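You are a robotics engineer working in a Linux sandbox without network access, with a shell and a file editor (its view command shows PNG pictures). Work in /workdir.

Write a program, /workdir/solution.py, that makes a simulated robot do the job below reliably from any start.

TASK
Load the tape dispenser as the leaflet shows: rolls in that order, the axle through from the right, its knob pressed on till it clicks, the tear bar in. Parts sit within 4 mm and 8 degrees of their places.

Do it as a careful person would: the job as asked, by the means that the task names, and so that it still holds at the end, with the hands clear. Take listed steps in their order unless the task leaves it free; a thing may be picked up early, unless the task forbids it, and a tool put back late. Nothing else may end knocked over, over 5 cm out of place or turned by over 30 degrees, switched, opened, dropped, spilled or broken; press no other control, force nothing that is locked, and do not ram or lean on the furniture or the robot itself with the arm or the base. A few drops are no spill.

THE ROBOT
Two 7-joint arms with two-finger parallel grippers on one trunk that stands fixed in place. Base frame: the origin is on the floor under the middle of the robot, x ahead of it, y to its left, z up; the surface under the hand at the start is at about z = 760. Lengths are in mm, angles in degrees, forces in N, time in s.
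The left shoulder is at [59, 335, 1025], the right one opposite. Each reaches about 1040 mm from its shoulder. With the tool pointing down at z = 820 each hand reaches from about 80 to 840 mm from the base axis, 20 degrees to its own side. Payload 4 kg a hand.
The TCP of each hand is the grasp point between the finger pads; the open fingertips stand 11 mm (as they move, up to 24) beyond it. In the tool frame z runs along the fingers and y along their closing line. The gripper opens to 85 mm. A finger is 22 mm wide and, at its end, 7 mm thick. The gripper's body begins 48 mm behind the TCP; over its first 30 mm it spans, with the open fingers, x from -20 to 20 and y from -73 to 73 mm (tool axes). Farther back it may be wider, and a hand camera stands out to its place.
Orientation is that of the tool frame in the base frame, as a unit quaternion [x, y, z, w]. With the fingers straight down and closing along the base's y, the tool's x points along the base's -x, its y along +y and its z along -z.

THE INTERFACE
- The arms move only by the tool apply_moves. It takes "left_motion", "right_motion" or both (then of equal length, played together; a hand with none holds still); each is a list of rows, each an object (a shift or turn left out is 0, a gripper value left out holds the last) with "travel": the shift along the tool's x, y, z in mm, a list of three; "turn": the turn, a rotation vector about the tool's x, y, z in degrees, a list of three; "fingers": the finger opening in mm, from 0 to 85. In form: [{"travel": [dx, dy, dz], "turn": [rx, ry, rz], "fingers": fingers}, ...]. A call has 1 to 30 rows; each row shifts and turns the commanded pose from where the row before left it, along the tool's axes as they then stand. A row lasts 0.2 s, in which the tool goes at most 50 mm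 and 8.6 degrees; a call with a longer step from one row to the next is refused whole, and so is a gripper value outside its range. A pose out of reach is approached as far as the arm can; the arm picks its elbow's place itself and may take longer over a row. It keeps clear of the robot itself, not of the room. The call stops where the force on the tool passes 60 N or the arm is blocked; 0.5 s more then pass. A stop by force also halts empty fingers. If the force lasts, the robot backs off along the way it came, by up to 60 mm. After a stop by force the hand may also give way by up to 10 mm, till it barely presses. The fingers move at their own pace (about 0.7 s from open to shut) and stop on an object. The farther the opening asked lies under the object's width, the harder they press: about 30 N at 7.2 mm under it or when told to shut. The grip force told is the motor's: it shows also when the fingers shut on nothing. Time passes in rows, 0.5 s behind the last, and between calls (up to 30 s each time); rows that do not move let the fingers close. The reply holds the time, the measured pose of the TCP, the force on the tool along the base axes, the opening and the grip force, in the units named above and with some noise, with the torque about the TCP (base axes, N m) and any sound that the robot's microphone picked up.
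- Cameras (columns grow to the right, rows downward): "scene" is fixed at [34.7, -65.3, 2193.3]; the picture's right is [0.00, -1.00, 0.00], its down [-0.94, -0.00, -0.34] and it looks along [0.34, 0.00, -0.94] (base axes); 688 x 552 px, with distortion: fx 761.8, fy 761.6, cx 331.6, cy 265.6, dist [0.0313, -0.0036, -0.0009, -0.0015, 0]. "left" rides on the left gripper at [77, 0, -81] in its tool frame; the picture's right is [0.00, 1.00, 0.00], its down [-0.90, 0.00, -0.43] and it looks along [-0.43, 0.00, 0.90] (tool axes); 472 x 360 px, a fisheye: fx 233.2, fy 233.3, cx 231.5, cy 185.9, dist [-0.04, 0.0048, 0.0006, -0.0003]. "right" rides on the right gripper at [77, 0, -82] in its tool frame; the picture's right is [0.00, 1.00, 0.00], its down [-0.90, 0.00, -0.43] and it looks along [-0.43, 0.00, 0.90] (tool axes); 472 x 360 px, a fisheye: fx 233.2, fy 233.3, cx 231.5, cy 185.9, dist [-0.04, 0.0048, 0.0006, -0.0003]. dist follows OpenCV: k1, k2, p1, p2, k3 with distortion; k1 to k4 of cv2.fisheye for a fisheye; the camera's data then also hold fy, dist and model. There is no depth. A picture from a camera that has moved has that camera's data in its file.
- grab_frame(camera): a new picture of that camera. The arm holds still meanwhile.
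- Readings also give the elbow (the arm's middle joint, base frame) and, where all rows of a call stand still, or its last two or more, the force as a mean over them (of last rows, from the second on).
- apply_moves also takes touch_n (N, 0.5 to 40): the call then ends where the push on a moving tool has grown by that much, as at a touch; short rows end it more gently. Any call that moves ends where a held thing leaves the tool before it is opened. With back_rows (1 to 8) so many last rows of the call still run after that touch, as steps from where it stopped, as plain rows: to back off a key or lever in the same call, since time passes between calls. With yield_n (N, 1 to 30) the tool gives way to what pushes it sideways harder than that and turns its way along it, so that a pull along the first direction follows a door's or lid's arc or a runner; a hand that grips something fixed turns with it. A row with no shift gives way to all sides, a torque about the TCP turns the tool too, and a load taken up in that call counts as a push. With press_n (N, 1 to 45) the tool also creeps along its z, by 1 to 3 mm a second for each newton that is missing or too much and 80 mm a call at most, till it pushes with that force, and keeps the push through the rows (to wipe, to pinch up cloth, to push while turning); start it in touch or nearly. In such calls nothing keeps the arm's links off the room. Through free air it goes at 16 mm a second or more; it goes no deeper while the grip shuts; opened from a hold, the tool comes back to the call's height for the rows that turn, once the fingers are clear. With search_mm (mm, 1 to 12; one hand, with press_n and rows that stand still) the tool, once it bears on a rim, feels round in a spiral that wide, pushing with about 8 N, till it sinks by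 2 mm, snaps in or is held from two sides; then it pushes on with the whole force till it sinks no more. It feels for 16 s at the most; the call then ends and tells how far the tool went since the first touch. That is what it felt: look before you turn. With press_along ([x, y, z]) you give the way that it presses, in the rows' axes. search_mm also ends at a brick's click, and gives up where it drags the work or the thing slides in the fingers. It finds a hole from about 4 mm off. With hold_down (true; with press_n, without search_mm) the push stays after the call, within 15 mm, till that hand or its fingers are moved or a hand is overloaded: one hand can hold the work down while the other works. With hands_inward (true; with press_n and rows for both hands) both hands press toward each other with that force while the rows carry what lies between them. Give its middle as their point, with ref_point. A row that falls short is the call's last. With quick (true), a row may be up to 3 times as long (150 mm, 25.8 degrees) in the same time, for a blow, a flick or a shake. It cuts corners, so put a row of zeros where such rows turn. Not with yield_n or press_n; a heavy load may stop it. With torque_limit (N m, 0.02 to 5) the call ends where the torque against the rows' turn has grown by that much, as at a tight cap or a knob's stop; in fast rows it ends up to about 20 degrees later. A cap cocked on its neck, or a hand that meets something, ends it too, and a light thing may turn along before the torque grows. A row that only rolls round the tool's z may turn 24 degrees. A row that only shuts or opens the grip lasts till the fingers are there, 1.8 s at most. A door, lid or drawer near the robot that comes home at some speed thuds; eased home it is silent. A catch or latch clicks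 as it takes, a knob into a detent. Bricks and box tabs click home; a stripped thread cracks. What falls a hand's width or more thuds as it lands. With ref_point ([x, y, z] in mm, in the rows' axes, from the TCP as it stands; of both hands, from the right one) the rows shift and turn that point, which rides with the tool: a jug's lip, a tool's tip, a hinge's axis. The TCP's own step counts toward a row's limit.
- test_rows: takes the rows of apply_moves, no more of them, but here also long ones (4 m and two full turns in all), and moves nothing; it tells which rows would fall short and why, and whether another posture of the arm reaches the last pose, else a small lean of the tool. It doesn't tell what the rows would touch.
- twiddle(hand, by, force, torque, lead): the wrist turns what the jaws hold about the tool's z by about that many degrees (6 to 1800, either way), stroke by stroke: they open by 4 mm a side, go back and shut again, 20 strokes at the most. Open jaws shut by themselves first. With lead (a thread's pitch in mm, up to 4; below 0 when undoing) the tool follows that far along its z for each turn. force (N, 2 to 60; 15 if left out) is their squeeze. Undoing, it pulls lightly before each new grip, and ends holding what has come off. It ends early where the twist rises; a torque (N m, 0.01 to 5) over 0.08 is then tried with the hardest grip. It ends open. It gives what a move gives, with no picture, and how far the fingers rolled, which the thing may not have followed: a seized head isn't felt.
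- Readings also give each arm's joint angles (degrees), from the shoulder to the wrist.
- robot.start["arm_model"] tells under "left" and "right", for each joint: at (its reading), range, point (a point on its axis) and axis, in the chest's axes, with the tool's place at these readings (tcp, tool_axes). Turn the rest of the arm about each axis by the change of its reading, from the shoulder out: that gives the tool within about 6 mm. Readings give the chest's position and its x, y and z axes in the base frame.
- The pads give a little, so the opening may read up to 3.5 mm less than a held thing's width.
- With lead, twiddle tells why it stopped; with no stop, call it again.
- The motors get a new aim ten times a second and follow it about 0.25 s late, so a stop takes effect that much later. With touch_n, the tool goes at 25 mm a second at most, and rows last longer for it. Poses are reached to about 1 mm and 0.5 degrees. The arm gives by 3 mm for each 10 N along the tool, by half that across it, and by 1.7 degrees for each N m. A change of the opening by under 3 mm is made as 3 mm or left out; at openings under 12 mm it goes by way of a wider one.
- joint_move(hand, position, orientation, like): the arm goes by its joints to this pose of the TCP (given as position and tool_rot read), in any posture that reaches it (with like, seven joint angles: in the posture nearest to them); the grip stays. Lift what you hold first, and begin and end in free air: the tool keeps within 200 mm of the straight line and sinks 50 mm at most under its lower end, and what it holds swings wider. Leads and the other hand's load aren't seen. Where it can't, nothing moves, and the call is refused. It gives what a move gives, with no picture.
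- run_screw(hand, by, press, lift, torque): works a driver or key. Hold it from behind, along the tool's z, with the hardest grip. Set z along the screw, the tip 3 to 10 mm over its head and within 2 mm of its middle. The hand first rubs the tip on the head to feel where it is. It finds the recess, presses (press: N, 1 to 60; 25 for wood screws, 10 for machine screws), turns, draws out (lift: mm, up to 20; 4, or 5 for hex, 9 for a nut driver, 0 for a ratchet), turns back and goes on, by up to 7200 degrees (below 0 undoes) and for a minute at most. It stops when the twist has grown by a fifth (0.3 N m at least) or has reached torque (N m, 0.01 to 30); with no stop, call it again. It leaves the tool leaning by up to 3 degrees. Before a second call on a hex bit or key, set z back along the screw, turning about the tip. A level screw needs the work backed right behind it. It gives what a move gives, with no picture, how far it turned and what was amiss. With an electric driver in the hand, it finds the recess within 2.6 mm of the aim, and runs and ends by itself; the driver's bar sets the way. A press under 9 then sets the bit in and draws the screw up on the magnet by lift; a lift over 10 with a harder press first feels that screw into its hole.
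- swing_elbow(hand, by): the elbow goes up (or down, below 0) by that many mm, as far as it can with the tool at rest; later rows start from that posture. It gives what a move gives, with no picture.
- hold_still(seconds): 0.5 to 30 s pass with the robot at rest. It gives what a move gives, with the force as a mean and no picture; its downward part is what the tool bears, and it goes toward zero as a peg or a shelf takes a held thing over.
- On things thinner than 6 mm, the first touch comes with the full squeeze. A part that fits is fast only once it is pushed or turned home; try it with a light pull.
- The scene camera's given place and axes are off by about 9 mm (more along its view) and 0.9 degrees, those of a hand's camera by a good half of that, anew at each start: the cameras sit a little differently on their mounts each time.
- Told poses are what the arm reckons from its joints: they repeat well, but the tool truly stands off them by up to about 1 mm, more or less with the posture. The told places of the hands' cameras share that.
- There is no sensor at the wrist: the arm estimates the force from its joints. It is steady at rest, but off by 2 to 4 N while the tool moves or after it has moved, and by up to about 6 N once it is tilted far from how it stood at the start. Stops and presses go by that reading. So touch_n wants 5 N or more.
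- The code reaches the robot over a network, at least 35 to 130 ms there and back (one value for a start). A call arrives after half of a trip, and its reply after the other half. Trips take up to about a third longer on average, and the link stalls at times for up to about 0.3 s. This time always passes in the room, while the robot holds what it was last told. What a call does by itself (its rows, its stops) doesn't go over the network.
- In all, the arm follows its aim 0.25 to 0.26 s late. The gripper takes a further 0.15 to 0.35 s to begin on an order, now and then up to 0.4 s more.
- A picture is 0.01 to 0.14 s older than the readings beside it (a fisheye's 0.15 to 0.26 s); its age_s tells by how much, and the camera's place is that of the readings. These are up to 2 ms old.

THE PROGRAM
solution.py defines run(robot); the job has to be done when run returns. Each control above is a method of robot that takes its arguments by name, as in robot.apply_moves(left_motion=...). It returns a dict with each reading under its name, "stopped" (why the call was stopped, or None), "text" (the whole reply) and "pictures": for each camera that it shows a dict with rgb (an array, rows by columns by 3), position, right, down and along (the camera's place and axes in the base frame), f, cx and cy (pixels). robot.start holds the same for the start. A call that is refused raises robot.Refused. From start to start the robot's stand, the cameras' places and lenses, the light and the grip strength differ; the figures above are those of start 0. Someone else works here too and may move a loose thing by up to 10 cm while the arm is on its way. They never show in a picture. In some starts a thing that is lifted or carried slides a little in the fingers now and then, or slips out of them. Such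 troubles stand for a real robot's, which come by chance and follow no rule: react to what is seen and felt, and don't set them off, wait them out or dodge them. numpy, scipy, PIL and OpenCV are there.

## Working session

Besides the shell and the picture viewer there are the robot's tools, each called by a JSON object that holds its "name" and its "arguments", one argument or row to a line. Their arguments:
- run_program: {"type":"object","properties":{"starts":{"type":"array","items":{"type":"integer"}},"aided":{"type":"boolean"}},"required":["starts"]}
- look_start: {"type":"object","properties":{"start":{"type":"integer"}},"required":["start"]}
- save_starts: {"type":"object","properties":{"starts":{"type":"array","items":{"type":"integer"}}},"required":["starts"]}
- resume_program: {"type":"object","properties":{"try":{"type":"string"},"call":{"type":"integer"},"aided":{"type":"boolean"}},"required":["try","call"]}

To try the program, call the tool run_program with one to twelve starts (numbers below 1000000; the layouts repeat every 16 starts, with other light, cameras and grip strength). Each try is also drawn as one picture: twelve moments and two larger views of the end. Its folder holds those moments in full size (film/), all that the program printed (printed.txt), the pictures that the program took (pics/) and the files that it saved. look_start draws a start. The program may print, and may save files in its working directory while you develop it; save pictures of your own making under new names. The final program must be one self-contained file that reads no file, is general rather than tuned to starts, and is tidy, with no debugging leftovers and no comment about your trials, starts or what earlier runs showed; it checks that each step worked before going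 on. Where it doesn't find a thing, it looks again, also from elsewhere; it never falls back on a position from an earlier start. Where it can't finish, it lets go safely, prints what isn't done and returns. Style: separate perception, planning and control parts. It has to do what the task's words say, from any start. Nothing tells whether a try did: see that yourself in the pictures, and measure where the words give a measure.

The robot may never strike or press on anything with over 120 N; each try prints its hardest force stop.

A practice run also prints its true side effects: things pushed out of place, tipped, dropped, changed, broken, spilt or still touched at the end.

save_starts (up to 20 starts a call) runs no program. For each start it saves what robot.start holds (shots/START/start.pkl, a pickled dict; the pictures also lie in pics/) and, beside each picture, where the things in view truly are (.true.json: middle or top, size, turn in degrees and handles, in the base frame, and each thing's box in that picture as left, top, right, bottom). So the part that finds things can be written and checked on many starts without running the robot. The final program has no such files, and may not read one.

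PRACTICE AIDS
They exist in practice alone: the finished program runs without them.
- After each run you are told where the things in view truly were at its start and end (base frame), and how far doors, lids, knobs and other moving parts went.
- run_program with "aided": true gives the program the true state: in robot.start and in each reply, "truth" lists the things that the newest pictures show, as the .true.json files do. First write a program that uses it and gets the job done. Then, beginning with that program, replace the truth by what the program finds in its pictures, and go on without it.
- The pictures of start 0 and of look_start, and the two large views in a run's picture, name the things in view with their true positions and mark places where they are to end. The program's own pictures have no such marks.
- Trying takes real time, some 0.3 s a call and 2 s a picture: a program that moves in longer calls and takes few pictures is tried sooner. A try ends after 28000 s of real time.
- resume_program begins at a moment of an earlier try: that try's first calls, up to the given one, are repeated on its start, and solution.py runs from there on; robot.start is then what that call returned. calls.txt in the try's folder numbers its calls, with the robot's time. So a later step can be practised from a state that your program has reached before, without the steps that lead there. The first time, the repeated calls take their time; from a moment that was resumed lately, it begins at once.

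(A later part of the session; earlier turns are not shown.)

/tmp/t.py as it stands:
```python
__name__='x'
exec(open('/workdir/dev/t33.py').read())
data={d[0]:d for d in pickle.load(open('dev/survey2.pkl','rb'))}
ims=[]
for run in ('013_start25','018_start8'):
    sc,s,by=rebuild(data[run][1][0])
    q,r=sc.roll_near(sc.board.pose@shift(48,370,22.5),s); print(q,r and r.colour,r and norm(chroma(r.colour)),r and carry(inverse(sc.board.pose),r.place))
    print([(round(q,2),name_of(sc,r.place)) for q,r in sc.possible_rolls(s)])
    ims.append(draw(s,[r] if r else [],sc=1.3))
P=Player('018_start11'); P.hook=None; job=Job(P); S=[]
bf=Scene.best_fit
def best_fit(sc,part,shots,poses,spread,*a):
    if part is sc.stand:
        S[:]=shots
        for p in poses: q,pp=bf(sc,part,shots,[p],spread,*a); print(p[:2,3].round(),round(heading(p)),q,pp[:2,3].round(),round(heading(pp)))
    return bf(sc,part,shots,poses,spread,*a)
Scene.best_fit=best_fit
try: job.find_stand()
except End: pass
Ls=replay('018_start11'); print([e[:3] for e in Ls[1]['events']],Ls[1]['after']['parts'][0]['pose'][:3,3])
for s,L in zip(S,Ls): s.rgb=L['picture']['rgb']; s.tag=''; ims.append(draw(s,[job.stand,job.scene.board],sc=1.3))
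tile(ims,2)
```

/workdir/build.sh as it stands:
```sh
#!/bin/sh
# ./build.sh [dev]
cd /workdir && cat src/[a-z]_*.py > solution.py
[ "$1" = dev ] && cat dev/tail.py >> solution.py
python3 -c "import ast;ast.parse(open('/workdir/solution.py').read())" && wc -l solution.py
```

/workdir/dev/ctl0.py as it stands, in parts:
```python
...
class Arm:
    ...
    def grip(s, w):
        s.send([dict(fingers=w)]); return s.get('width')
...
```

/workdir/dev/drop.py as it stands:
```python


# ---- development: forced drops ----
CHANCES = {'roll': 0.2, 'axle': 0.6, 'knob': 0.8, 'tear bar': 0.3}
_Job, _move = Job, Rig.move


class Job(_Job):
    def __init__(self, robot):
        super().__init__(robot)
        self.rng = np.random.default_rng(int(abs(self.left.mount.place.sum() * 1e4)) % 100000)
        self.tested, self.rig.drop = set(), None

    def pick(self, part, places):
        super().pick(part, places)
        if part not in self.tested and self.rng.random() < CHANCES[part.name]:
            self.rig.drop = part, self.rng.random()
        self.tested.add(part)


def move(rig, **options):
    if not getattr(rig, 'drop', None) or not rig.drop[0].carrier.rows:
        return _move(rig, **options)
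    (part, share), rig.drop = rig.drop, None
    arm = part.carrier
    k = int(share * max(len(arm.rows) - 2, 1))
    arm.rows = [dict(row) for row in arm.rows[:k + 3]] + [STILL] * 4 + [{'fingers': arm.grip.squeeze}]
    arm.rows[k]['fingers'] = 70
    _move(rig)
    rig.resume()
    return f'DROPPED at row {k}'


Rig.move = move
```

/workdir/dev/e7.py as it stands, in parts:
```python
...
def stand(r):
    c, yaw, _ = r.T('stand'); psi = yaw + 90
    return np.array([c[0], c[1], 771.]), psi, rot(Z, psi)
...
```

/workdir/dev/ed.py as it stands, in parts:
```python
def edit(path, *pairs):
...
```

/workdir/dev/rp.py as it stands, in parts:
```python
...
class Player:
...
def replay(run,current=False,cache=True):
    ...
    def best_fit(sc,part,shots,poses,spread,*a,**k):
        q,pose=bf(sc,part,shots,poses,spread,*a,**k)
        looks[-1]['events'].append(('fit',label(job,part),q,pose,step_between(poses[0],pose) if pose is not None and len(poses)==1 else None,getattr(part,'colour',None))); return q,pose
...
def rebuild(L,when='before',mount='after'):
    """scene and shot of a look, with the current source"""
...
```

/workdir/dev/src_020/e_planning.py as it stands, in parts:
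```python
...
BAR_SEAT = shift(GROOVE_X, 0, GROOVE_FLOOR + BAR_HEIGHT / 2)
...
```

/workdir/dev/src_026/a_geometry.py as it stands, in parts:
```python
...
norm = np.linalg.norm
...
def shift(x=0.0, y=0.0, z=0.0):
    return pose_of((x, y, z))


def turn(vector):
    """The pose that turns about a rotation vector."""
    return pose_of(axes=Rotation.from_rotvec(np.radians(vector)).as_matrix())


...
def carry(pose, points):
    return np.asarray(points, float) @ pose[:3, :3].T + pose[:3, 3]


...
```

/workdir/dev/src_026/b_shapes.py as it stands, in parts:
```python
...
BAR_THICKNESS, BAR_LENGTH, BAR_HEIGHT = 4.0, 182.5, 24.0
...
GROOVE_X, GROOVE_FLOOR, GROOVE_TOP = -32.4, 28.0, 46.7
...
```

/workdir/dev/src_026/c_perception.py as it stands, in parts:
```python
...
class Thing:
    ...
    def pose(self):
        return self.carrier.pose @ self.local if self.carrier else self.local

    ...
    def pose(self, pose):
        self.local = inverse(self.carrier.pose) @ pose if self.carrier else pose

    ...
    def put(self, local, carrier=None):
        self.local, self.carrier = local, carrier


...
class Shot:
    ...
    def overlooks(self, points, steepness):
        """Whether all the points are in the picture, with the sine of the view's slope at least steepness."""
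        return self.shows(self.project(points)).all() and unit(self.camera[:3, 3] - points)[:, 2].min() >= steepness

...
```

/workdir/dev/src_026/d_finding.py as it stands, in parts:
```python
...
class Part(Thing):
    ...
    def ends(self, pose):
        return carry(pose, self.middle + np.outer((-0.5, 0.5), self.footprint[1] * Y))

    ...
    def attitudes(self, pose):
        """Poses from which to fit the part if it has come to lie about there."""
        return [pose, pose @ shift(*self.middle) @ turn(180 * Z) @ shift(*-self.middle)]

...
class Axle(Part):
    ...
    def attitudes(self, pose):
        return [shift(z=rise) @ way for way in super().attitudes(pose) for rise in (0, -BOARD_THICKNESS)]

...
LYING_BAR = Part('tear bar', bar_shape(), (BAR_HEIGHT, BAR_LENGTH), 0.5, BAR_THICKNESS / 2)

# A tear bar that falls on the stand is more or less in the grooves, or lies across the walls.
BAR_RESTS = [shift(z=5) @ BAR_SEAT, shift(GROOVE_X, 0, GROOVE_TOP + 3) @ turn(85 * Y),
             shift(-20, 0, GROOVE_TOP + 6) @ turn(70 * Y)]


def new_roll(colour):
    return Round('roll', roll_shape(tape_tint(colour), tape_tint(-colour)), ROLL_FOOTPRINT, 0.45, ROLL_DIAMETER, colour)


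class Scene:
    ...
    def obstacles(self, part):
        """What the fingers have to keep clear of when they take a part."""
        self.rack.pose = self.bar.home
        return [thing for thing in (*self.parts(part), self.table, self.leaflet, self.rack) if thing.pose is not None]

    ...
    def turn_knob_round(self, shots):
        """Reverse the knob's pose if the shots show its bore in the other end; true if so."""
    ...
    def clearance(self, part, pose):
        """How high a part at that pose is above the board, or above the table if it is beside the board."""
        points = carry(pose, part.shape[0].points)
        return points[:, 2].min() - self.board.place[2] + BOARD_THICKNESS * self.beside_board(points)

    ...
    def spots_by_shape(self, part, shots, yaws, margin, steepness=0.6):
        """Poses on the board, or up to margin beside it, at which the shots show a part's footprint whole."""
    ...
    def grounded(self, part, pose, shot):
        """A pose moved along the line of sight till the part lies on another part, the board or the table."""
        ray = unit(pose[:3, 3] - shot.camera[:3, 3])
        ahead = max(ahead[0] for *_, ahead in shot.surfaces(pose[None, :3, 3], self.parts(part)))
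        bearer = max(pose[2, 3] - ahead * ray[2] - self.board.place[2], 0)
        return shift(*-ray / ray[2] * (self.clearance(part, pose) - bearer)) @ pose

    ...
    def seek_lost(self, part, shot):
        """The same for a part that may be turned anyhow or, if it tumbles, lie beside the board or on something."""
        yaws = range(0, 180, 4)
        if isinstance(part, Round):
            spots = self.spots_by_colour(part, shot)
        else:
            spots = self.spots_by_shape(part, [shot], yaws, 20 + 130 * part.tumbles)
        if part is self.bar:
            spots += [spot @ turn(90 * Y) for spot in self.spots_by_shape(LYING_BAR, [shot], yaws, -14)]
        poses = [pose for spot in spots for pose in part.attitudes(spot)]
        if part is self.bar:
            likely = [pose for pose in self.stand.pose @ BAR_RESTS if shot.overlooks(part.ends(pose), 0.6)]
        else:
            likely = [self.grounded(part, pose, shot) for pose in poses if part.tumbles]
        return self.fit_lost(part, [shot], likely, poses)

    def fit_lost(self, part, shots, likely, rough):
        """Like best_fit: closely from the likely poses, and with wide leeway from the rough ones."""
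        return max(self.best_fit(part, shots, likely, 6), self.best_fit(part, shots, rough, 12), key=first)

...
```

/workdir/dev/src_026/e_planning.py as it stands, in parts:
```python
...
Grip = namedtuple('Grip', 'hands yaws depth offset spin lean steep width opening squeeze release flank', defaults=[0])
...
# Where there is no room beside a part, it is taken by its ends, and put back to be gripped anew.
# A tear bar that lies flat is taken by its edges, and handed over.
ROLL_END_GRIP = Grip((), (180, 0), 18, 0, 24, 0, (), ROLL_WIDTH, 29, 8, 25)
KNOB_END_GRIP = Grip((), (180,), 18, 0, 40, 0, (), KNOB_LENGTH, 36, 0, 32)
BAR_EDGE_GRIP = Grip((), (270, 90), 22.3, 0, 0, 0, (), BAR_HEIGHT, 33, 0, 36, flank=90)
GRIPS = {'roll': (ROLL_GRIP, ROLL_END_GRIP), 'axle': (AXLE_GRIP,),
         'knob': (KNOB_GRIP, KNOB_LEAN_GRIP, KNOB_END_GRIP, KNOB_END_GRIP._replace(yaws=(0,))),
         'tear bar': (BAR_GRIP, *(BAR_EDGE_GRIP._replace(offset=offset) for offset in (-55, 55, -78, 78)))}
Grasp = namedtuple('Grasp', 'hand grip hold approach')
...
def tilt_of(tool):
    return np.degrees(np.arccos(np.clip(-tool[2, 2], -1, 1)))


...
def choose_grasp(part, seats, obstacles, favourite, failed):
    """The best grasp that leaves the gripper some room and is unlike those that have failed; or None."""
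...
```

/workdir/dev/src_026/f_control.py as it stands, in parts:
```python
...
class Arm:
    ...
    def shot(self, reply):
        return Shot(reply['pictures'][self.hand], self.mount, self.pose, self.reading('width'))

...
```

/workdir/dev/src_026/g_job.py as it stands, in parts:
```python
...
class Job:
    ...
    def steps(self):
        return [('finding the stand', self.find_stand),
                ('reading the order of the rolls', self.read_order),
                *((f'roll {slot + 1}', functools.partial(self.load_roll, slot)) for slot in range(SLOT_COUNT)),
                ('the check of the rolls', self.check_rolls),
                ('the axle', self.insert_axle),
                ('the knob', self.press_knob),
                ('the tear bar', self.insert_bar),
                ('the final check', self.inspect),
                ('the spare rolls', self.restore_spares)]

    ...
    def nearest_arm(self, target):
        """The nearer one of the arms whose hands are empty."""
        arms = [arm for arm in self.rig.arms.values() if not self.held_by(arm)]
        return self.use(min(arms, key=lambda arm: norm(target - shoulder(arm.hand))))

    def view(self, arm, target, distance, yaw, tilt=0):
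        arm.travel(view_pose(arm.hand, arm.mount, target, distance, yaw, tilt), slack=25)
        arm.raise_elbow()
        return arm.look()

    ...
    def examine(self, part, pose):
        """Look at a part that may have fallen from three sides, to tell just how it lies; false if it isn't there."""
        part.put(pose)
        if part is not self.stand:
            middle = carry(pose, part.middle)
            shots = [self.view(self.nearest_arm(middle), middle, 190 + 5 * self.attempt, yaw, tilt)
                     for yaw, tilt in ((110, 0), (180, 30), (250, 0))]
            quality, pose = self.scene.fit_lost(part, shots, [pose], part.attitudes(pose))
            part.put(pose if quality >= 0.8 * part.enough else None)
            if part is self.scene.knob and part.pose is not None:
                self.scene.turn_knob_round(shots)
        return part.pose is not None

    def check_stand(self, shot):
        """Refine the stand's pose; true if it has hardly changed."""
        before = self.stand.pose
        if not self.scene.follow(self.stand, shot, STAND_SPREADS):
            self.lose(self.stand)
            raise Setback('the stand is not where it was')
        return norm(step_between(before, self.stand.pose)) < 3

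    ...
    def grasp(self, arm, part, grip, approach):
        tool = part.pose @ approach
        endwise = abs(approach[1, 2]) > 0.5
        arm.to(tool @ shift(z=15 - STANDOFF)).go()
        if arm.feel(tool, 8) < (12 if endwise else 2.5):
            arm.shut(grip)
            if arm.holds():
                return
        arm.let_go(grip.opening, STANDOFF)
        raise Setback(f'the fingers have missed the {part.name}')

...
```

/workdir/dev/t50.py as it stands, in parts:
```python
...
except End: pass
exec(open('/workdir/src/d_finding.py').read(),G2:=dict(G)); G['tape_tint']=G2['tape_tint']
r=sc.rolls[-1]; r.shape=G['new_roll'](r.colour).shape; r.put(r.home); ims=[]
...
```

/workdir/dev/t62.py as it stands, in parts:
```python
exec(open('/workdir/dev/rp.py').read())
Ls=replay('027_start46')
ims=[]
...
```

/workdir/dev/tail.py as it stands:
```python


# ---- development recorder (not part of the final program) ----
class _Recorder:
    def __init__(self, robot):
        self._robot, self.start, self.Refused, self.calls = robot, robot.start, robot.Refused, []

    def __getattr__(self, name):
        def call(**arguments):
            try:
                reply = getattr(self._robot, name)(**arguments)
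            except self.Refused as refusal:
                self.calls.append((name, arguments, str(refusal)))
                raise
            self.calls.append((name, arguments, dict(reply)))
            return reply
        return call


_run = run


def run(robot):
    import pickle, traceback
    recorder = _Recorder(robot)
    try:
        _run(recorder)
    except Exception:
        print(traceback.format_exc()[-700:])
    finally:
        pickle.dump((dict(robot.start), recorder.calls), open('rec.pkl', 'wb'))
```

View /workdir/view/a.png

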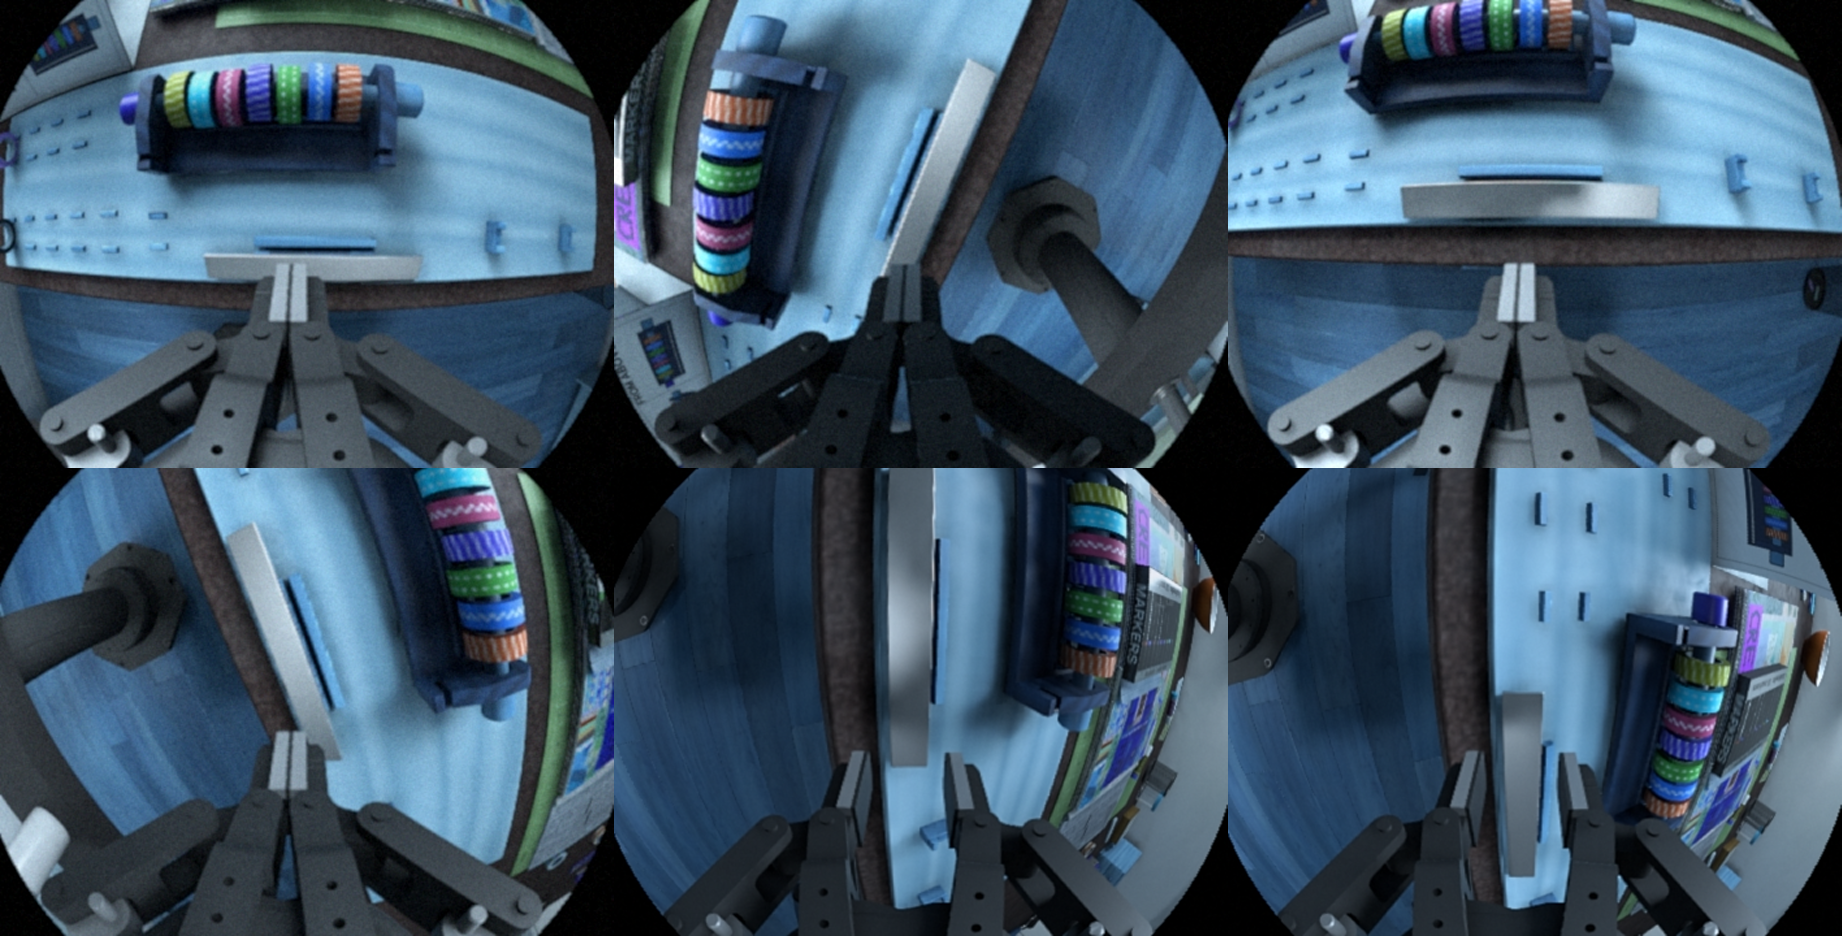

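```bash
cd /workdir; cat > dev/t63.py <<'E'
exec(open('/workdir/dev/rp.py').read())
Ls=replay('027_start46')
true=shift(585,-200,778)@turn(67*Y)
for L in Ls:
    if not L['stack'].startswith('view<view_board<recover') or 'insert_bar' not in L['stack'] or L['i']>100: continue
    sc,s,by=rebuild(L,'before'); bar=sc.bar
    if not s.overlooks(bar.ends(true),0.6): continue
    bar.put(None)
    q,p=sc.best_fit(bar,[s],[true],3)
    out=[]
    for margin in (-14,-8,20,60):
        spots=sc.spots_by_shape(LYING_BAR,[s],range(0,180,4),margin)
        k=[i for i,sp in enumerate(spots) if norm(sp[:3,3]-true[:3,3])<25]
        q2,p2=sc.fit_lost(bar,[s],[],[sp@turn(90*Y) for sp in spots])
        out.append(f"{margin}: {k}/{len(spots)} {q2:.2f} {None if p2 is None else p2[:3,3].round().astype(int).tolist()} {None if p2 is None else round(np.degrees(np.arccos(abs(p2[2,0]))))}")
    print(L['i'],L['hand'][0],round(q,2),*out,sep=' | ')
E
timeout 550 python3 dev/t63.py
```

```text
57 | r | 0.66 | -14: [0]/7 0.17 [604, 2, 773] 16 | -8: [0]/7 0.18 [583, -168, 771] 8 | 20: []/2 0.39 [559, -42, 776] 31 | 60: []/2 0.39 [559, -48, 779] 32
58 | r | 0.47 | -14: [1]/6 0.19 [593, -222, 772] 60 | -8: [1]/3 0.16 [621, -162, 775] 3 | 20: []/3 0.07 [543, 118, 774] 4 | 60: []/3 0.06 [542, 87, 775] 4
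59 | r | 0.57 | -14: [0, 3]/6 0.18 [621, -172, 774] 1 | -8: [0, 2]/6 0.18 [621, -172, 774] 1 | 20: []/4 0.29 [559, -519, 781] 29 | 60: []/3 0.30 [557, -493, 774] 27
60 | l | 0.59 | -14: []/6 0.16 [589, -153, 774] 1 | -8: []/6 0.20 [579, 93, 772] 10 | 20: []/7 0.43 [559, 167, 777] 31 | 60: []/7 0.43 [559, 167, 777] 31
63 | r | 0.08 | -14: []/5 0.15 [699, -392, 774] 5 | -8: []/5 0.13 [700, -388, 775] 2 | 20: []/5 0.14 [813, -194, 777] 15 | 60: []/6 0.28 [816, -400, 774] 10
64 | r | 0.0 | -14: []/0 0.00 None None | -8: []/1 0.10 [739, -351, 777] 4 | 20: []/4 0.14 [799, 124, 769] 2 | 60: []/5 0.29 [843, -387, 773] 4
65 | r | 0.25 | -14: []/7 0.13 [738, -348, 776] 6 | -8: []/7 0.15 [780, -277, 779] 16 | 20: []/5 0.14 [809, -145, 779] 6 | 60: []/5 0.25 [844, -382, 776] 16
69 | r | 0.68 | -14: [0]/7 0.67 [585, -201, 776] 36 | -8: [0]/7 0.67 [585, -201, 776] 36 | 20: []/2 0.36 [561, -22, 782] 34 | 60: []/1 0.06 [543, 4, 774] 8
77 | r | 0.58 | -14: [0]/7 0.55 [585, -202, 774] 36 | -8: [0]/7 0.55 [585, -202, 774] 36 | 20: []/0 0.00 None None | 60: []/1 0.30 [561, -402, 784] 32
78 | r | 0.5 | -14: []/4 0.17 [640, 66, 776] 13 | -8: [1]/4 0.18 [640, 66, 776] 13 | 20: []/2 0.16 [569, -261, 775] 5 | 60: []/2 0.15 [570, -245, 774] 1
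79 | r | 0.59 | -14: [0]/5 0.57 [584, -197, 770] 34 | -8: [0]/5 0.57 [584, -197, 770] 34 | 20: [3]/4 0.32 [560, -494, 783] 29 | 60: [3]/4 0.33 [557, -542, 777] 26
83 | r | 0.0 | -14: []/3 0.16 [700, -391, 775] 6 | -8: []/4 0.16 [700, -391, 775] 6 | 20: []/6 0.18 [816, -195, 772] 14 | 60: []/6 0.28 [815, -402, 775] 11
84 | r | 0.0 | -14: []/2 0.26 [728, 69, 783] 3 | -8: []/2 0.27 [728, 69, 783] 3 | 20: []/2 0.11 [814, -183, 774] 4 | 60: []/3 0.12 [800, 95, 774] 2
92 | r | 0.6 | -14: [0, 4]/7 0.22 [584, -109, 774] 5 | -8: [0, 3]/7 0.22 [583, -279, 773] 1 | 20: []/5 0.42 [557, -452, 775] 62 | 60: []/4 0.10 [543, -398, 770] 16
93 | r | 0.53 | -14: [0, 1]/6 0.12 [639, -44, 772] 11 | -8: [0, 1]/6 0.17 [639, -38, 773] 11 | 20: []/5 0.05 [536, 111, 770] 0 | 60: []/5 0.05 [536, 110, 771] 1
94 | r | 0.56 | -14: [0]/7 0.14 [583, -271, 772] 3 | -8: [0]/7 0.19 [583, -154, 772] 10 | 20: []/3 0.47 [558, -469, 780] 28 | 60: []/4 0.47 [558, -469, 780] 27
95 | l | 0.48 | -14: [1]/6 0.53 [585, -205, 772] 13 | -8: [1, 4]/6 0.53 [585, -205, 772] 13 | 20: []/7 0.41 [561, -25, 782] 31 | 60: []/7 0.41 [560, -25, 780] 30
98 | r | 0.11 | -14: []/5 0.13 [700, -364, 774] 2 | -8: []/6 0.13 [700, -364, 774] 2 | 20: []/4 0.19 [792, -114, 772] 16 | 60: []/5 0.30 [859, -362, 774] 32
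99 | r | 0.0 | -14: []/4 0.23 [727, 71, 783] 9 | -8: []/3 0.12 [740, -355, 774] 2 | 20: []/5 0.26 [799, 78, 773] 10 | 60: []/6 0.27 [816, -384, 773] 7
100 | r | 0.19 | -14: []/7 0.14 [740, -350, 776] 4 | -8: []/7 0.14 [740, -350, 776] 3 | 20: []/7 0.15 [810, -139, 779] 5 | 60: []/7 0.27 [844, -381, 775] 16
```

```bash
cd /workdir; cat > /tmp/e3.py <<'E'
exec(open('/workdir/dev/ed.py').read())
edit('d_finding.py',
(("# A tear bar that falls on the stand","def new_roll"),'''# A tear bar that falls on the stand is more or less in the grooves, or lies across the walls.
# One that falls on its rack lies on that, or leans on it.
BAR_RESTS = [shift(z=5) @ BAR_SEAT, shift(GROOVE_X, 0, GROOVE_TOP + 3) @ turn(85 * Y),
             shift(-20, 0, GROOVE_TOP + 6) @ turn(70 * Y)]
RACK_RESTS = [shift(z=-1) @ turn(90 * Y), *(shift(15 * side, 0, -5.5) @ turn(-67 * side * Y) for side in (-1, 1))]


'''),
(("        if part is self.bar:\n            spots += ","        return self.fit_lost(part, [shot], likely, poses)"),'''        poses = [pose for spot in spots for pose in part.attitudes(spot)]
        if part is self.bar:
            lying = self.spots_by_shape(LYING_BAR, [shot], yaws, -10)
            poses += [spot @ turn(90 * Y) for spot in lying]
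            rests = [*(self.stand.pose @ BAR_RESTS), *(() if part.home is None else part.home @ RACK_RESTS)]
            likely = [pose for pose in rests if shot.overlooks(part.ends(pose), 0.6)]
            likely += [spot @ shift(y=y) @ turn(90 * Y) for spot in lying[:3] for y in (-15, 0, 15)]
        else:
            likely = [self.grounded(part, pose, shot) for pose in poses if part.tumbles]
'''))
edit('e_planning.py',
('''# A tear bar that lies flat is taken by its edges, and handed over.''','''# A tear bar that lies flat or leans is taken by its edges, and handed over.'''),
('''GRIPS = {'roll':''','''BAR_EDGE_GRIPS = [BAR_EDGE_GRIP._replace(flank=flank, depth=depth, offset=offset)
                  for flank, depth in ((90, 22.3), (67, 18), (113, 18)) for offset in (-55, 55, -78, 78)]
GRIPS = {'roll':'''),
("BAR_EDGE_GRIP = Grip((), (270, 90), 22.3, 0, 0, 0, (), BAR_HEIGHT, 33, 0, 36, flank=90)\nBAR_EDGE_GRIPS = [BAR_EDGE_GRIP._replace(flank=flank, depth=depth, offset=offset)",
 "BAR_EDGE_GRIPS = [Grip((), (270, 90), depth, offset, 0, 0, (), BAR_HEIGHT, 33, 0, 36, flank)"),
("*(BAR_EDGE_GRIP._replace(offset=offset) for offset in (-55, 55, -78, 78)))}","*BAR_EDGE_GRIPS)}"),
)
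edit('g_job.py',
("(12 if endwise else 2.5)","(12 if endwise else 4 if grip.flank else 2.5)"))
E
python3 /tmp/e3.py; cat > dev/t64.py <<'E'
exec(open('/workdir/dev/rp.py').read())
for run in sys.argv[1:]:
  Ls=replay(run); home=[p['pose'] for p in Ls[12]['after']['parts'] if p['name']=='tear bar']
  if not home: home=[p['pose'] for L in Ls for p in L['after']['parts'] if p['name']=='tear bar']
  n=0
  for L in Ls:
    if not L['stack'].startswith('view<view_board<recover') or 'insert_bar' not in L['stack']: continue
    n+=1
    if n>14: break
    sc,s,by=rebuild(L,'before'); bar=sc.bar; bar.put(None); bar.home=home[0]
    t=time.time(); q,p=sc.seek_lost(bar,s); old=max([e[2] for e in L['events'] if e[0]=='fit' and e[1]=='tear bar'])
    print(run,L['i'],L['hand'][0],f'old {old:.2f} new {q:.2f}',None if p is None else (p[:3,3].round().astype(int).tolist(),round(np.degrees(np.arccos(abs(p[2,0]))))),f'{time.time()-t:.1f}s',end=' ')
    if q>0.55:
        bar.put(p); c=choose_grasp(bar,[sc.stand.pose@BAR_SEAT],sc.obstacles(bar),'right',[])
        print(c and (c.hand,c.grip.flank,c.grip.offset,round(tilt_of(p@c.approach))),end='')
    print()
E
timeout 550 python3 dev/t64.py 027_start46 027_start43
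```

```text
027_start46 57 r old 0.28 new 0.65 ([585, -201, 776], 37) 4.7s ('left', 113, 78, 14)
027_start46 58 r old 0.29 new 0.32 ([584, -200, 772], 11) 4.5s 
027_start46 59 r old 0.26 new 0.52 ([586, -199, 777], 43) 4.4s 
027_start46 60 l old 0.25 new 0.54 ([585, -202, 777], 40) 4.3s 
027_start46 61 r old 0.30 new 0.30 ([562, -364, 795], 90) 3.8s 
027_start46 62 l old 0.25 new 0.25 ([560, -25, 791], 90) 4.2s 
027_start46 63 r old 0.27 new 0.27 ([820, 55, 783], 90) 4.8s 
027_start46 64 r old 0.13 new 0.13 ([836, -145, 797], 90) 3.7s 
027_start46 65 r old 0.20 new 0.30 ([584, -203, 778], 24) 4.3s 
027_start46 66 l old 0.14 new 0.23 ([725, 86, 775], 2) 3.9s 
027_start46 67 r old 0.20 new 0.20 ([702, -354, 776], 8) 4.4s 
027_start46 68 l old 0.16 new 0.16 ([844, -53, 780], 90) 3.6s 
027_start46 69 r old 0.67 new 0.68 ([585, -201, 776], 35) 4.7s ('left', 113, 78, 12)
027_start46 77 r old 0.55 new 0.61 ([585, -202, 774], 33) 4.5s ('left', 90, -55, 33)
027_start43 45 r old 0.77 new 0.77 ([601, -201, 786], 90) 4.6s ('right', 0, 0, 1)
```

```bash
cd /workdir; cat > /tmp/e4.py <<'E'
exec(open('/workdir/dev/ed.py').read())
edit('g_job.py',
(("        part.put(pose)\n        if part is not self.stand:\n            middle","    def check_stand"),'''        part.put(pose)
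        if part is self.stand:
            return True
        middle = carry(pose, part.middle)
        shots = [self.view(self.nearest_arm(middle), middle, 190 + 5 * self.attempt, yaw, tilt)
                 for yaw, tilt in ((110, 0), (180, 30), (250, 0))]
        quality, pose = self.scene.fit_lost(part, shots, [pose], part.attitudes(pose))
        if quality < 0.8 * part.enough:
            part.put(None)
            return False
        part.put(shift(z=max(-self.scene.clearance(part, pose), 0)) @ pose)
        if part is self.scene.knob:
            self.scene.turn_knob_round(shots)
        return True

'''))
E
python3 /tmp/e4.py; cat dev/only.py; sed -n '/def clearance/,/def backdrop/p' src/d_finding.py
```

```text
# ---- development: only some steps ----
KEEP = ('finding the stand', 'reading the order of the rolls', 'the tear bar', 'the spare rolls')
CHANCES['tear bar'] = 1.0
_steps = Job.steps
Job.steps = lambda job: [step for step in _steps(job) if step[0] in KEEP]
    def clearance(self, part, pose):
        """How high a part at that pose is above the board, or above the table if it is beside the board."""
        points = carry(pose, part.shape[0].points)
        return points[:, 2].min() - self.board.place[2] + BOARD_THICKNESS * self.beside_board(points)

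    def backdrop(self, part, shot):
```

```bash
cd /workdir; ./build.sh && sed 's/self.rig.drop = part, self.rng.random()/self.rig.drop = part, 0.15 + 0.5 * self.rng.random()/' dev/drop.py >> solution.py && cat dev/only.py dev/tail.py >> solution.py; tail -45 solution.py | head -14
```

```text
2023 solution.py
    arm.rows[k]['fingers'] = 70
    _move(rig)
    rig.resume()
    return f'DROPPED at row {k}'


Rig.move = move


# ---- development: only some steps ----
KEEP = ('finding the stand', 'reading the order of the rolls', 'the tear bar', 'the spare rolls')
CHANCES['tear bar'] = 1.0
_steps = Job.steps
Job.steps = lambda job: [step for step in _steps(job) if step[0] in KEEP]
```

{"name": "run_program", "arguments": {
  "starts": [46,43,40,41,49,42]
}}

```text
start 46: the program ran to its end; ended at 148 s after 65 calls; force stops 0; side effects: none; picture: runs/028_start46/film.png
truly, at the start (base frame, mm): teal tape roll middle [723.0, 94.0, 794.0], turned 0.0 degrees; yellow tape roll middle [613.0, -2.0, 794.0], turned 0.0 degrees; purple tape roll middle [613.0, 46.0, 794.0], turned 0.0 degrees; red tape roll middle [614.0, 142.0, 794.0], turned 0.0 degrees; green tape roll middle [723.0, 46.0, 794.0], turned 0.0 degrees; orange tape roll middle [613.0, 94.0, 794.0], turned 0.0 degrees; blue tape roll middle [724.0, 142.0, 794.0], turned 0.0 degrees; wooden axle middle [613.0, -441.0, 796.0], turned 0.0 degrees; tear bar middle [600.0, -200.0, 783.0], turned -90.0 degrees; red axle knob middle [614.0, -60.0, 785.0], turned 180.0 degrees; black tape roll middle [614.0, 190.0, 794.0], turned 0.0 degrees; tape project board middle [675.0, -180.0, 776.0], turned -90.0 degrees; tape stand middle [707.0, -160.0, 799.0], turned -90.0 degrees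; pink tape roll middle [724.0, 190.0, 794.0], turned 0.0 degrees
truly, at the end (base frame, mm): teal tape roll middle [724.0, 94.0, 794.0], turned 0.0 degrees; yellow tape roll middle [613.0, -2.0, 794.0], turned 0.0 degrees; purple tape roll middle [614.0, 46.0, 794.0], turned 0.0 degrees; red tape roll middle [614.0, 142.0, 794.0], turned 0.0 degrees; green tape roll middle [724.0, 46.0, 794.0], turned 0.0 degrees; orange tape roll middle [614.0, 94.0, 794.0], turned 0.0 degrees; blue tape roll middle [724.0, 142.0, 794.0], turned 0.0 degrees; wooden axle middle [613.0, -441.0, 796.0], turned 0.0 degrees; tear bar middle [675.0, -159.0, 811.0], turned -90.0 degrees; red axle knob middle [614.0, -60.0, 785.0], turned 180.0 degrees; black tape roll middle [614.0, 190.0, 794.0], turned 0.0 degrees
the tear bar: DROPPED at row 2
The dispenser is loaded.

start 43: the program ran to its end; ended at 144 s after 67 calls; force stops 0; side effects: none; picture: runs/028_start43/film.png
truly, at the start (base frame, mm): teal tape roll middle [723.0, 94.0, 794.0], turned 0.0 degrees; yellow tape roll middle [613.0, -2.0, 794.0], turned 0.0 degrees; purple tape roll middle [613.0, 46.0, 794.0], turned 0.0 degrees; red tape roll middle [614.0, 142.0, 794.0], turned 0.0 degrees; green tape roll middle [723.0, 46.0, 794.0], turned 0.0 degrees; orange tape roll middle [613.0, 94.0, 794.0], turned 0.0 degrees; blue tape roll middle [724.0, 142.0, 794.0], turned 0.0 degrees; wooden axle middle [613.0, -441.0, 796.0], turned 0.0 degrees; tear bar middle [600.0, -200.0, 783.0], turned -90.0 degrees; red axle knob middle [614.0, -60.0, 785.0], turned 180.0 degrees; black tape roll middle [614.0, 190.0, 794.0], turned 0.0 degrees; pink tape roll middle [724.0, 190.0, 794.0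], turned 0.0 degrees; tape project board middle [675.0, -180.0, 776.0], turned -90.0 degrees; tape stand middle [707.0, -160.0, 799.0], turned -90.0 degrees
truly, at the end (base frame, mm): teal tape roll middle [723.0, 94.0, 794.0], turned 0.0 degrees; yellow tape roll middle [613.0, -2.0, 794.0], turned 0.0 degrees; purple tape roll middle [613.0, 46.0, 794.0], turned 0.0 degrees; red tape roll middle [614.0, 142.0, 794.0], turned 0.0 degrees; green tape roll middle [723.0, 46.0, 794.0], turned 0.0 degrees; orange tape roll middle [613.0, 94.0, 794.0], turned 0.0 degrees; blue tape roll middle [724.0, 142.0, 794.0], turned 0.0 degrees; wooden axle middle [613.0, -441.0, 796.0], turned 0.0 degrees; tear bar middle [674.0, -160.0, 811.0], turned -90.0 degrees; red axle knob middle [614.0, -60.0, 785.0], turned 180.0 degrees; black tape roll middle [614.0, 190.0, 794.0], turned 0.0 degrees
the tear bar: DROPPED at row 1
The dispenser is loaded.

start 40: the program ran to its end; ended at 149 s after 65 calls; force stops 0; side effects: none; picture: runs/028_start40/film.png
truly, at the start (base frame, mm): teal tape roll middle [723.0, 44.0, 794.0], turned 0.0 degrees; yellow tape roll middle [613.0, -52.0, 794.0], turned 0.0 degrees; purple tape roll middle [613.0, -4.0, 794.0], turned 0.0 degrees; red tape roll middle [613.0, 92.0, 794.0], turned 0.0 degrees; green tape roll middle [723.0, -4.0, 794.0], turned 0.0 degrees; orange tape roll middle [613.0, 44.0, 794.0], turned 0.0 degrees; blue tape roll middle [723.0, 92.0, 794.0], turned 0.0 degrees; wooden axle middle [613.0, -491.0, 796.0], turned 0.0 degrees; tear bar middle [600.0, -250.0, 783.0], turned -90.0 degrees; red axle knob middle [614.0, -110.0, 785.0], turned 180.0 degrees; black tape roll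 middle [614.0, 140.0, 794.0], turned 0.0 degrees; tape project board middle [675.0, -230.0, 776.0], turned -90.0 degrees; tape stand middle [707.0, -210.0, 799.0], turned -90.0 degrees; pink tape roll middle [724.0, 140.0, 794.0], turned 0.0 degrees
truly, at the end (base frame, mm): teal tape roll middle [723.0, 44.0, 794.0], turned 0.0 degrees; yellow tape roll middle [613.0, -52.0, 794.0], turned 0.0 degrees; purple tape roll middle [613.0, -4.0, 794.0], turned 0.0 degrees; red tape roll middle [613.0, 92.0, 794.0], turned 0.0 degrees; green tape roll middle [723.0, -4.0, 794.0], turned 0.0 degrees; orange tape roll middle [613.0, 44.0, 794.0], turned 0.0 degrees; blue tape roll middle [723.0, 92.0, 794.0], turned 0.0 degrees; wooden axle middle [613.0, -491.0, 796.0], turned 0.0 degrees; tear bar middle [674.0, -209.0, 811.0], turned -90.0 degrees; red axle knob middle [614.0, -110.0, 785.0], turned 180.0 degrees
the tear bar: DROPPED at row 3
The dispenser is loaded.

start 41: the program ran to its end; ended at 140 s after 67 calls; force stops 0; side effects: none; picture: runs/028_start41/film.png
truly, at the start (base frame, mm): teal tape roll middle [623.0, 94.0, 794.0], turned 0.0 degrees; yellow tape roll middle [513.0, -2.0, 794.0], turned 0.0 degrees; purple tape roll middle [513.0, 46.0, 794.0], turned 0.0 degrees; red tape roll middle [514.0, 142.0, 794.0], turned 0.0 degrees; green tape roll middle [623.0, 46.0, 794.0], turned 0.0 degrees; orange tape roll middle [513.0, 94.0, 794.0], turned 0.0 degrees; blue tape roll middle [624.0, 142.0, 794.0], turned 0.0 degrees; wooden axle middle [513.0, -441.0, 796.0], turned 0.0 degrees; tear bar middle [500.0, -200.0, 783.0], turned -90.0 degrees; red axle knob middle [514.0, -60.0, 785.0], turned 180.0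 degrees; tape stand middle [607.0, -160.0, 799.0], turned -90.0 degrees; tape project board middle [575.0, -180.0, 776.0], turned -90.0 degrees; black tape roll middle [514.0, 190.0, 794.0], turned 0.0 degrees; pink tape roll middle [624.0, 190.0, 794.0], turned 0.0 degrees; green marker middle [775.0, -190.0, 789.0], turned -179.0 degrees; cap of the green marker middle [776.0, -241.0, 790.0], turned -179.0 degrees
truly, at the end (base frame, mm): teal tape roll middle [623.0, 94.0, 794.0], turned 0.0 degrees; yellow tape roll middle [513.0, -2.0, 794.0], turned 0.0 degrees; purple tape roll middle [513.0, 46.0, 794.0], turned 0.0 degrees; red tape roll middle [514.0, 142.0, 794.0], turned 0.0 degrees; green tape roll middle [623.0, 46.0, 794.0], turned 0.0 degrees; orange tape roll middle [513.0, 94.0, 794.0], turned 0.0 degrees; blue tape roll middle [624.0, 142.0, 794.0], turned 0.0 degrees; wooden axle middle [513.0, -441.0, 796.0], turned 0.0 degrees; tear bar middle [575.0, -159.0, 811.0], turned -90.0 degrees; red axle knob middle [514.0, -60.0, 785.0], turned 180.0 degrees; black tape roll middle [514.0, 190.0, 794.0], turned 0.0 degrees
the tear bar: DROPPED at row 1
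The dispenser is loaded.

start 49: the program ran to its end; ended at 314 s after 137 calls; force stops 0; side effects: none; picture: runs/028_start49/film.png
truly, at the start (base frame, mm): teal tape roll middle [574.0, 194.0, 794.0], turned 0.0 degrees; yellow tape roll middle [463.0, 98.0, 794.0], turned 0.0 degrees; purple tape roll middle [464.0, 146.0, 794.0], turned 0.0 degrees; red tape roll middle [464.0, 242.0, 794.0], turned 0.0 degrees; green tape roll middle [574.0, 146.0, 794.0], turned 0.0 degrees; orange tape roll middle [464.0, 194.0, 794.0], turned 0.0 degrees; blue tape roll middle [574.0, 242.0, 794.0], turned 0.0 degrees; wooden axle middle [463.0, -340.0, 796.0], turned 0.0 degrees; tear bar middle [450.0, -100.0, 783.0], turned -90.0 degrees; red axle knob middle [464.0, 40.0, 785.0], turned 180.0 degrees; black tape roll middle [464.0, 290.0, 794.0], turned 0.0 degrees; pink tape roll middle [574.0, 290.0, 794.0], turned 0.0 degrees; tape stand middle [557.0, -60.0, 799.0], turned -90.0 degrees; tape project board middle [525.0, -80.0, 776.0], turned -90.0 degrees; tape dispenser leaflet middle [732.0, 300.0, 893.0], turned -90.0 degrees; green marker middle [725.0, -90.0, 789.0], turned -179.0 degrees
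truly, at the end (base frame, mm): teal tape roll middle [574.0, 194.0, 794.0], turned 0.0 degrees; yellow tape roll middle [463.0, 98.0, 794.0], turned 0.0 degrees; purple tape roll middle [464.0, 146.0, 794.0], turned 0.0 degrees; red tape roll middle [464.0, 242.0, 794.0], turned 0.0 degrees; green tape roll middle [574.0, 146.0, 794.0], turned 0.0 degrees; orange tape roll middle [464.0, 194.0, 794.0], turned 0.0 degrees; blue tape roll middle [574.0, 242.0, 794.0], turned 0.0 degrees; wooden axle middle [463.0, -340.0, 796.0], turned 0.0 degrees; tear bar middle [493.0, -94.0, 773.0], turned -90.0 degrees; red axle knob middle [464.0, 40.0, 785.0], turned 180.0 degrees; black tape roll middle [464.0, 290.0, 794.0], turned 0.0 degrees; pink tape roll middle [574.0, 290.0, 794.0], turned 0.0 degrees; tape dispenser leaflet middle [732.0, 300.0, 893.0], turned -90.0 degrees; striped paper tape middle [795.0, -627.0, 767.0], turned -90.0 degrees
the tear bar: DROPPED at row 3
the tear bar: there is no room to grip the tear bar
the tear bar: there is no room to grip the tear bar
the tear bar: there is no room to grip the tear bar
the tear bar: there is no room to grip the tear bar
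the tear bar: there is no room to grip the tear bar
the tear bar: there is no room to grip the tear bar
the tear bar: the fingers have missed the tear bar
the tear bar: the fingers have missed the tear bar
the tear bar: the tear bar is not where it was
Not done: the tear bar, the spare rolls

start 42: the program ran to its end; ended at 566 s after 226 calls; force stops 0; side effects: none; picture: runs/028_start42/film.png
truly, at the start (base frame, mm): teal tape roll middle [724.0, 194.0, 794.0], turned 0.0 degrees; yellow tape roll middle [613.0, 98.0, 794.0], turned 0.0 degrees; purple tape roll middle [614.0, 146.0, 794.0], turned 0.0 degrees; red tape roll middle [614.0, 242.0, 794.0], turned 0.0 degrees; green tape roll middle [724.0, 146.0, 794.0], turned 0.0 degrees; orange tape roll middle [614.0, 194.0, 794.0], turned 0.0 degrees; blue tape roll middle [724.0, 242.0, 794.0], turned 0.0 degrees; wooden axle middle [613.0, -341.0, 796.0], turned 0.0 degrees; tear bar middle [600.0, -100.0, 783.0], turned -90.0 degrees; red axle knob middle [614.0, 40.0, 785.0], turned 180.0 degrees; black tape roll middle [614.0, 290.0, 794.0], turned 0.0 degrees; pink tape roll middle [724.0, 290.0, 794.0], turned 0.0 degrees; tape project board middle [675.0, -80.0, 776.0], turned -90.0 degrees; tape stand middle [707.0, -60.0, 799.0], turned -90.0 degrees; tape dispenser leaflet middle [882.0, 300.0, 893.0], turned -90.0 degrees
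truly, at the end (base frame, mm): teal tape roll middle [723.0, 194.0, 794.0], turned 0.0 degrees; yellow tape roll middle [613.0, 98.0, 794.0], turned 0.0 degrees; purple tape roll middle [613.0, 146.0, 794.0], turned 0.0 degrees; red tape roll middle [614.0, 242.0, 794.0], turned 0.0 degrees; green tape roll middle [723.0, 146.0, 794.0], turned 0.0 degrees; orange tape roll middle [613.0, 194.0, 794.0], turned 0.0 degrees; blue tape roll middle [724.0, 242.0, 794.0], turned 0.0 degrees; wooden axle middle [613.0, -341.0, 796.0], turned 0.0 degrees; tear bar middle [674.0, -60.0, 811.0], turned 90.0 degrees; red axle knob middle [614.0, 40.0, 785.0], turned 180.0 degrees; black tape roll middle [614.0, 290.0, 794.0], turned 0.0 degrees
the tear bar: DROPPED at row 2
the tear bar: the tear bar is not where it was
the tear bar: the fingers have missed the tear bar
the tear bar: there is no room to grip the tear bar
the tear bar: the fingers have missed the tear bar
the tear bar: the tear bar is not where it was
the tear bar: the left arm does not reach
the tear bar: the left arm does not reach
The dispenser is loaded.
```

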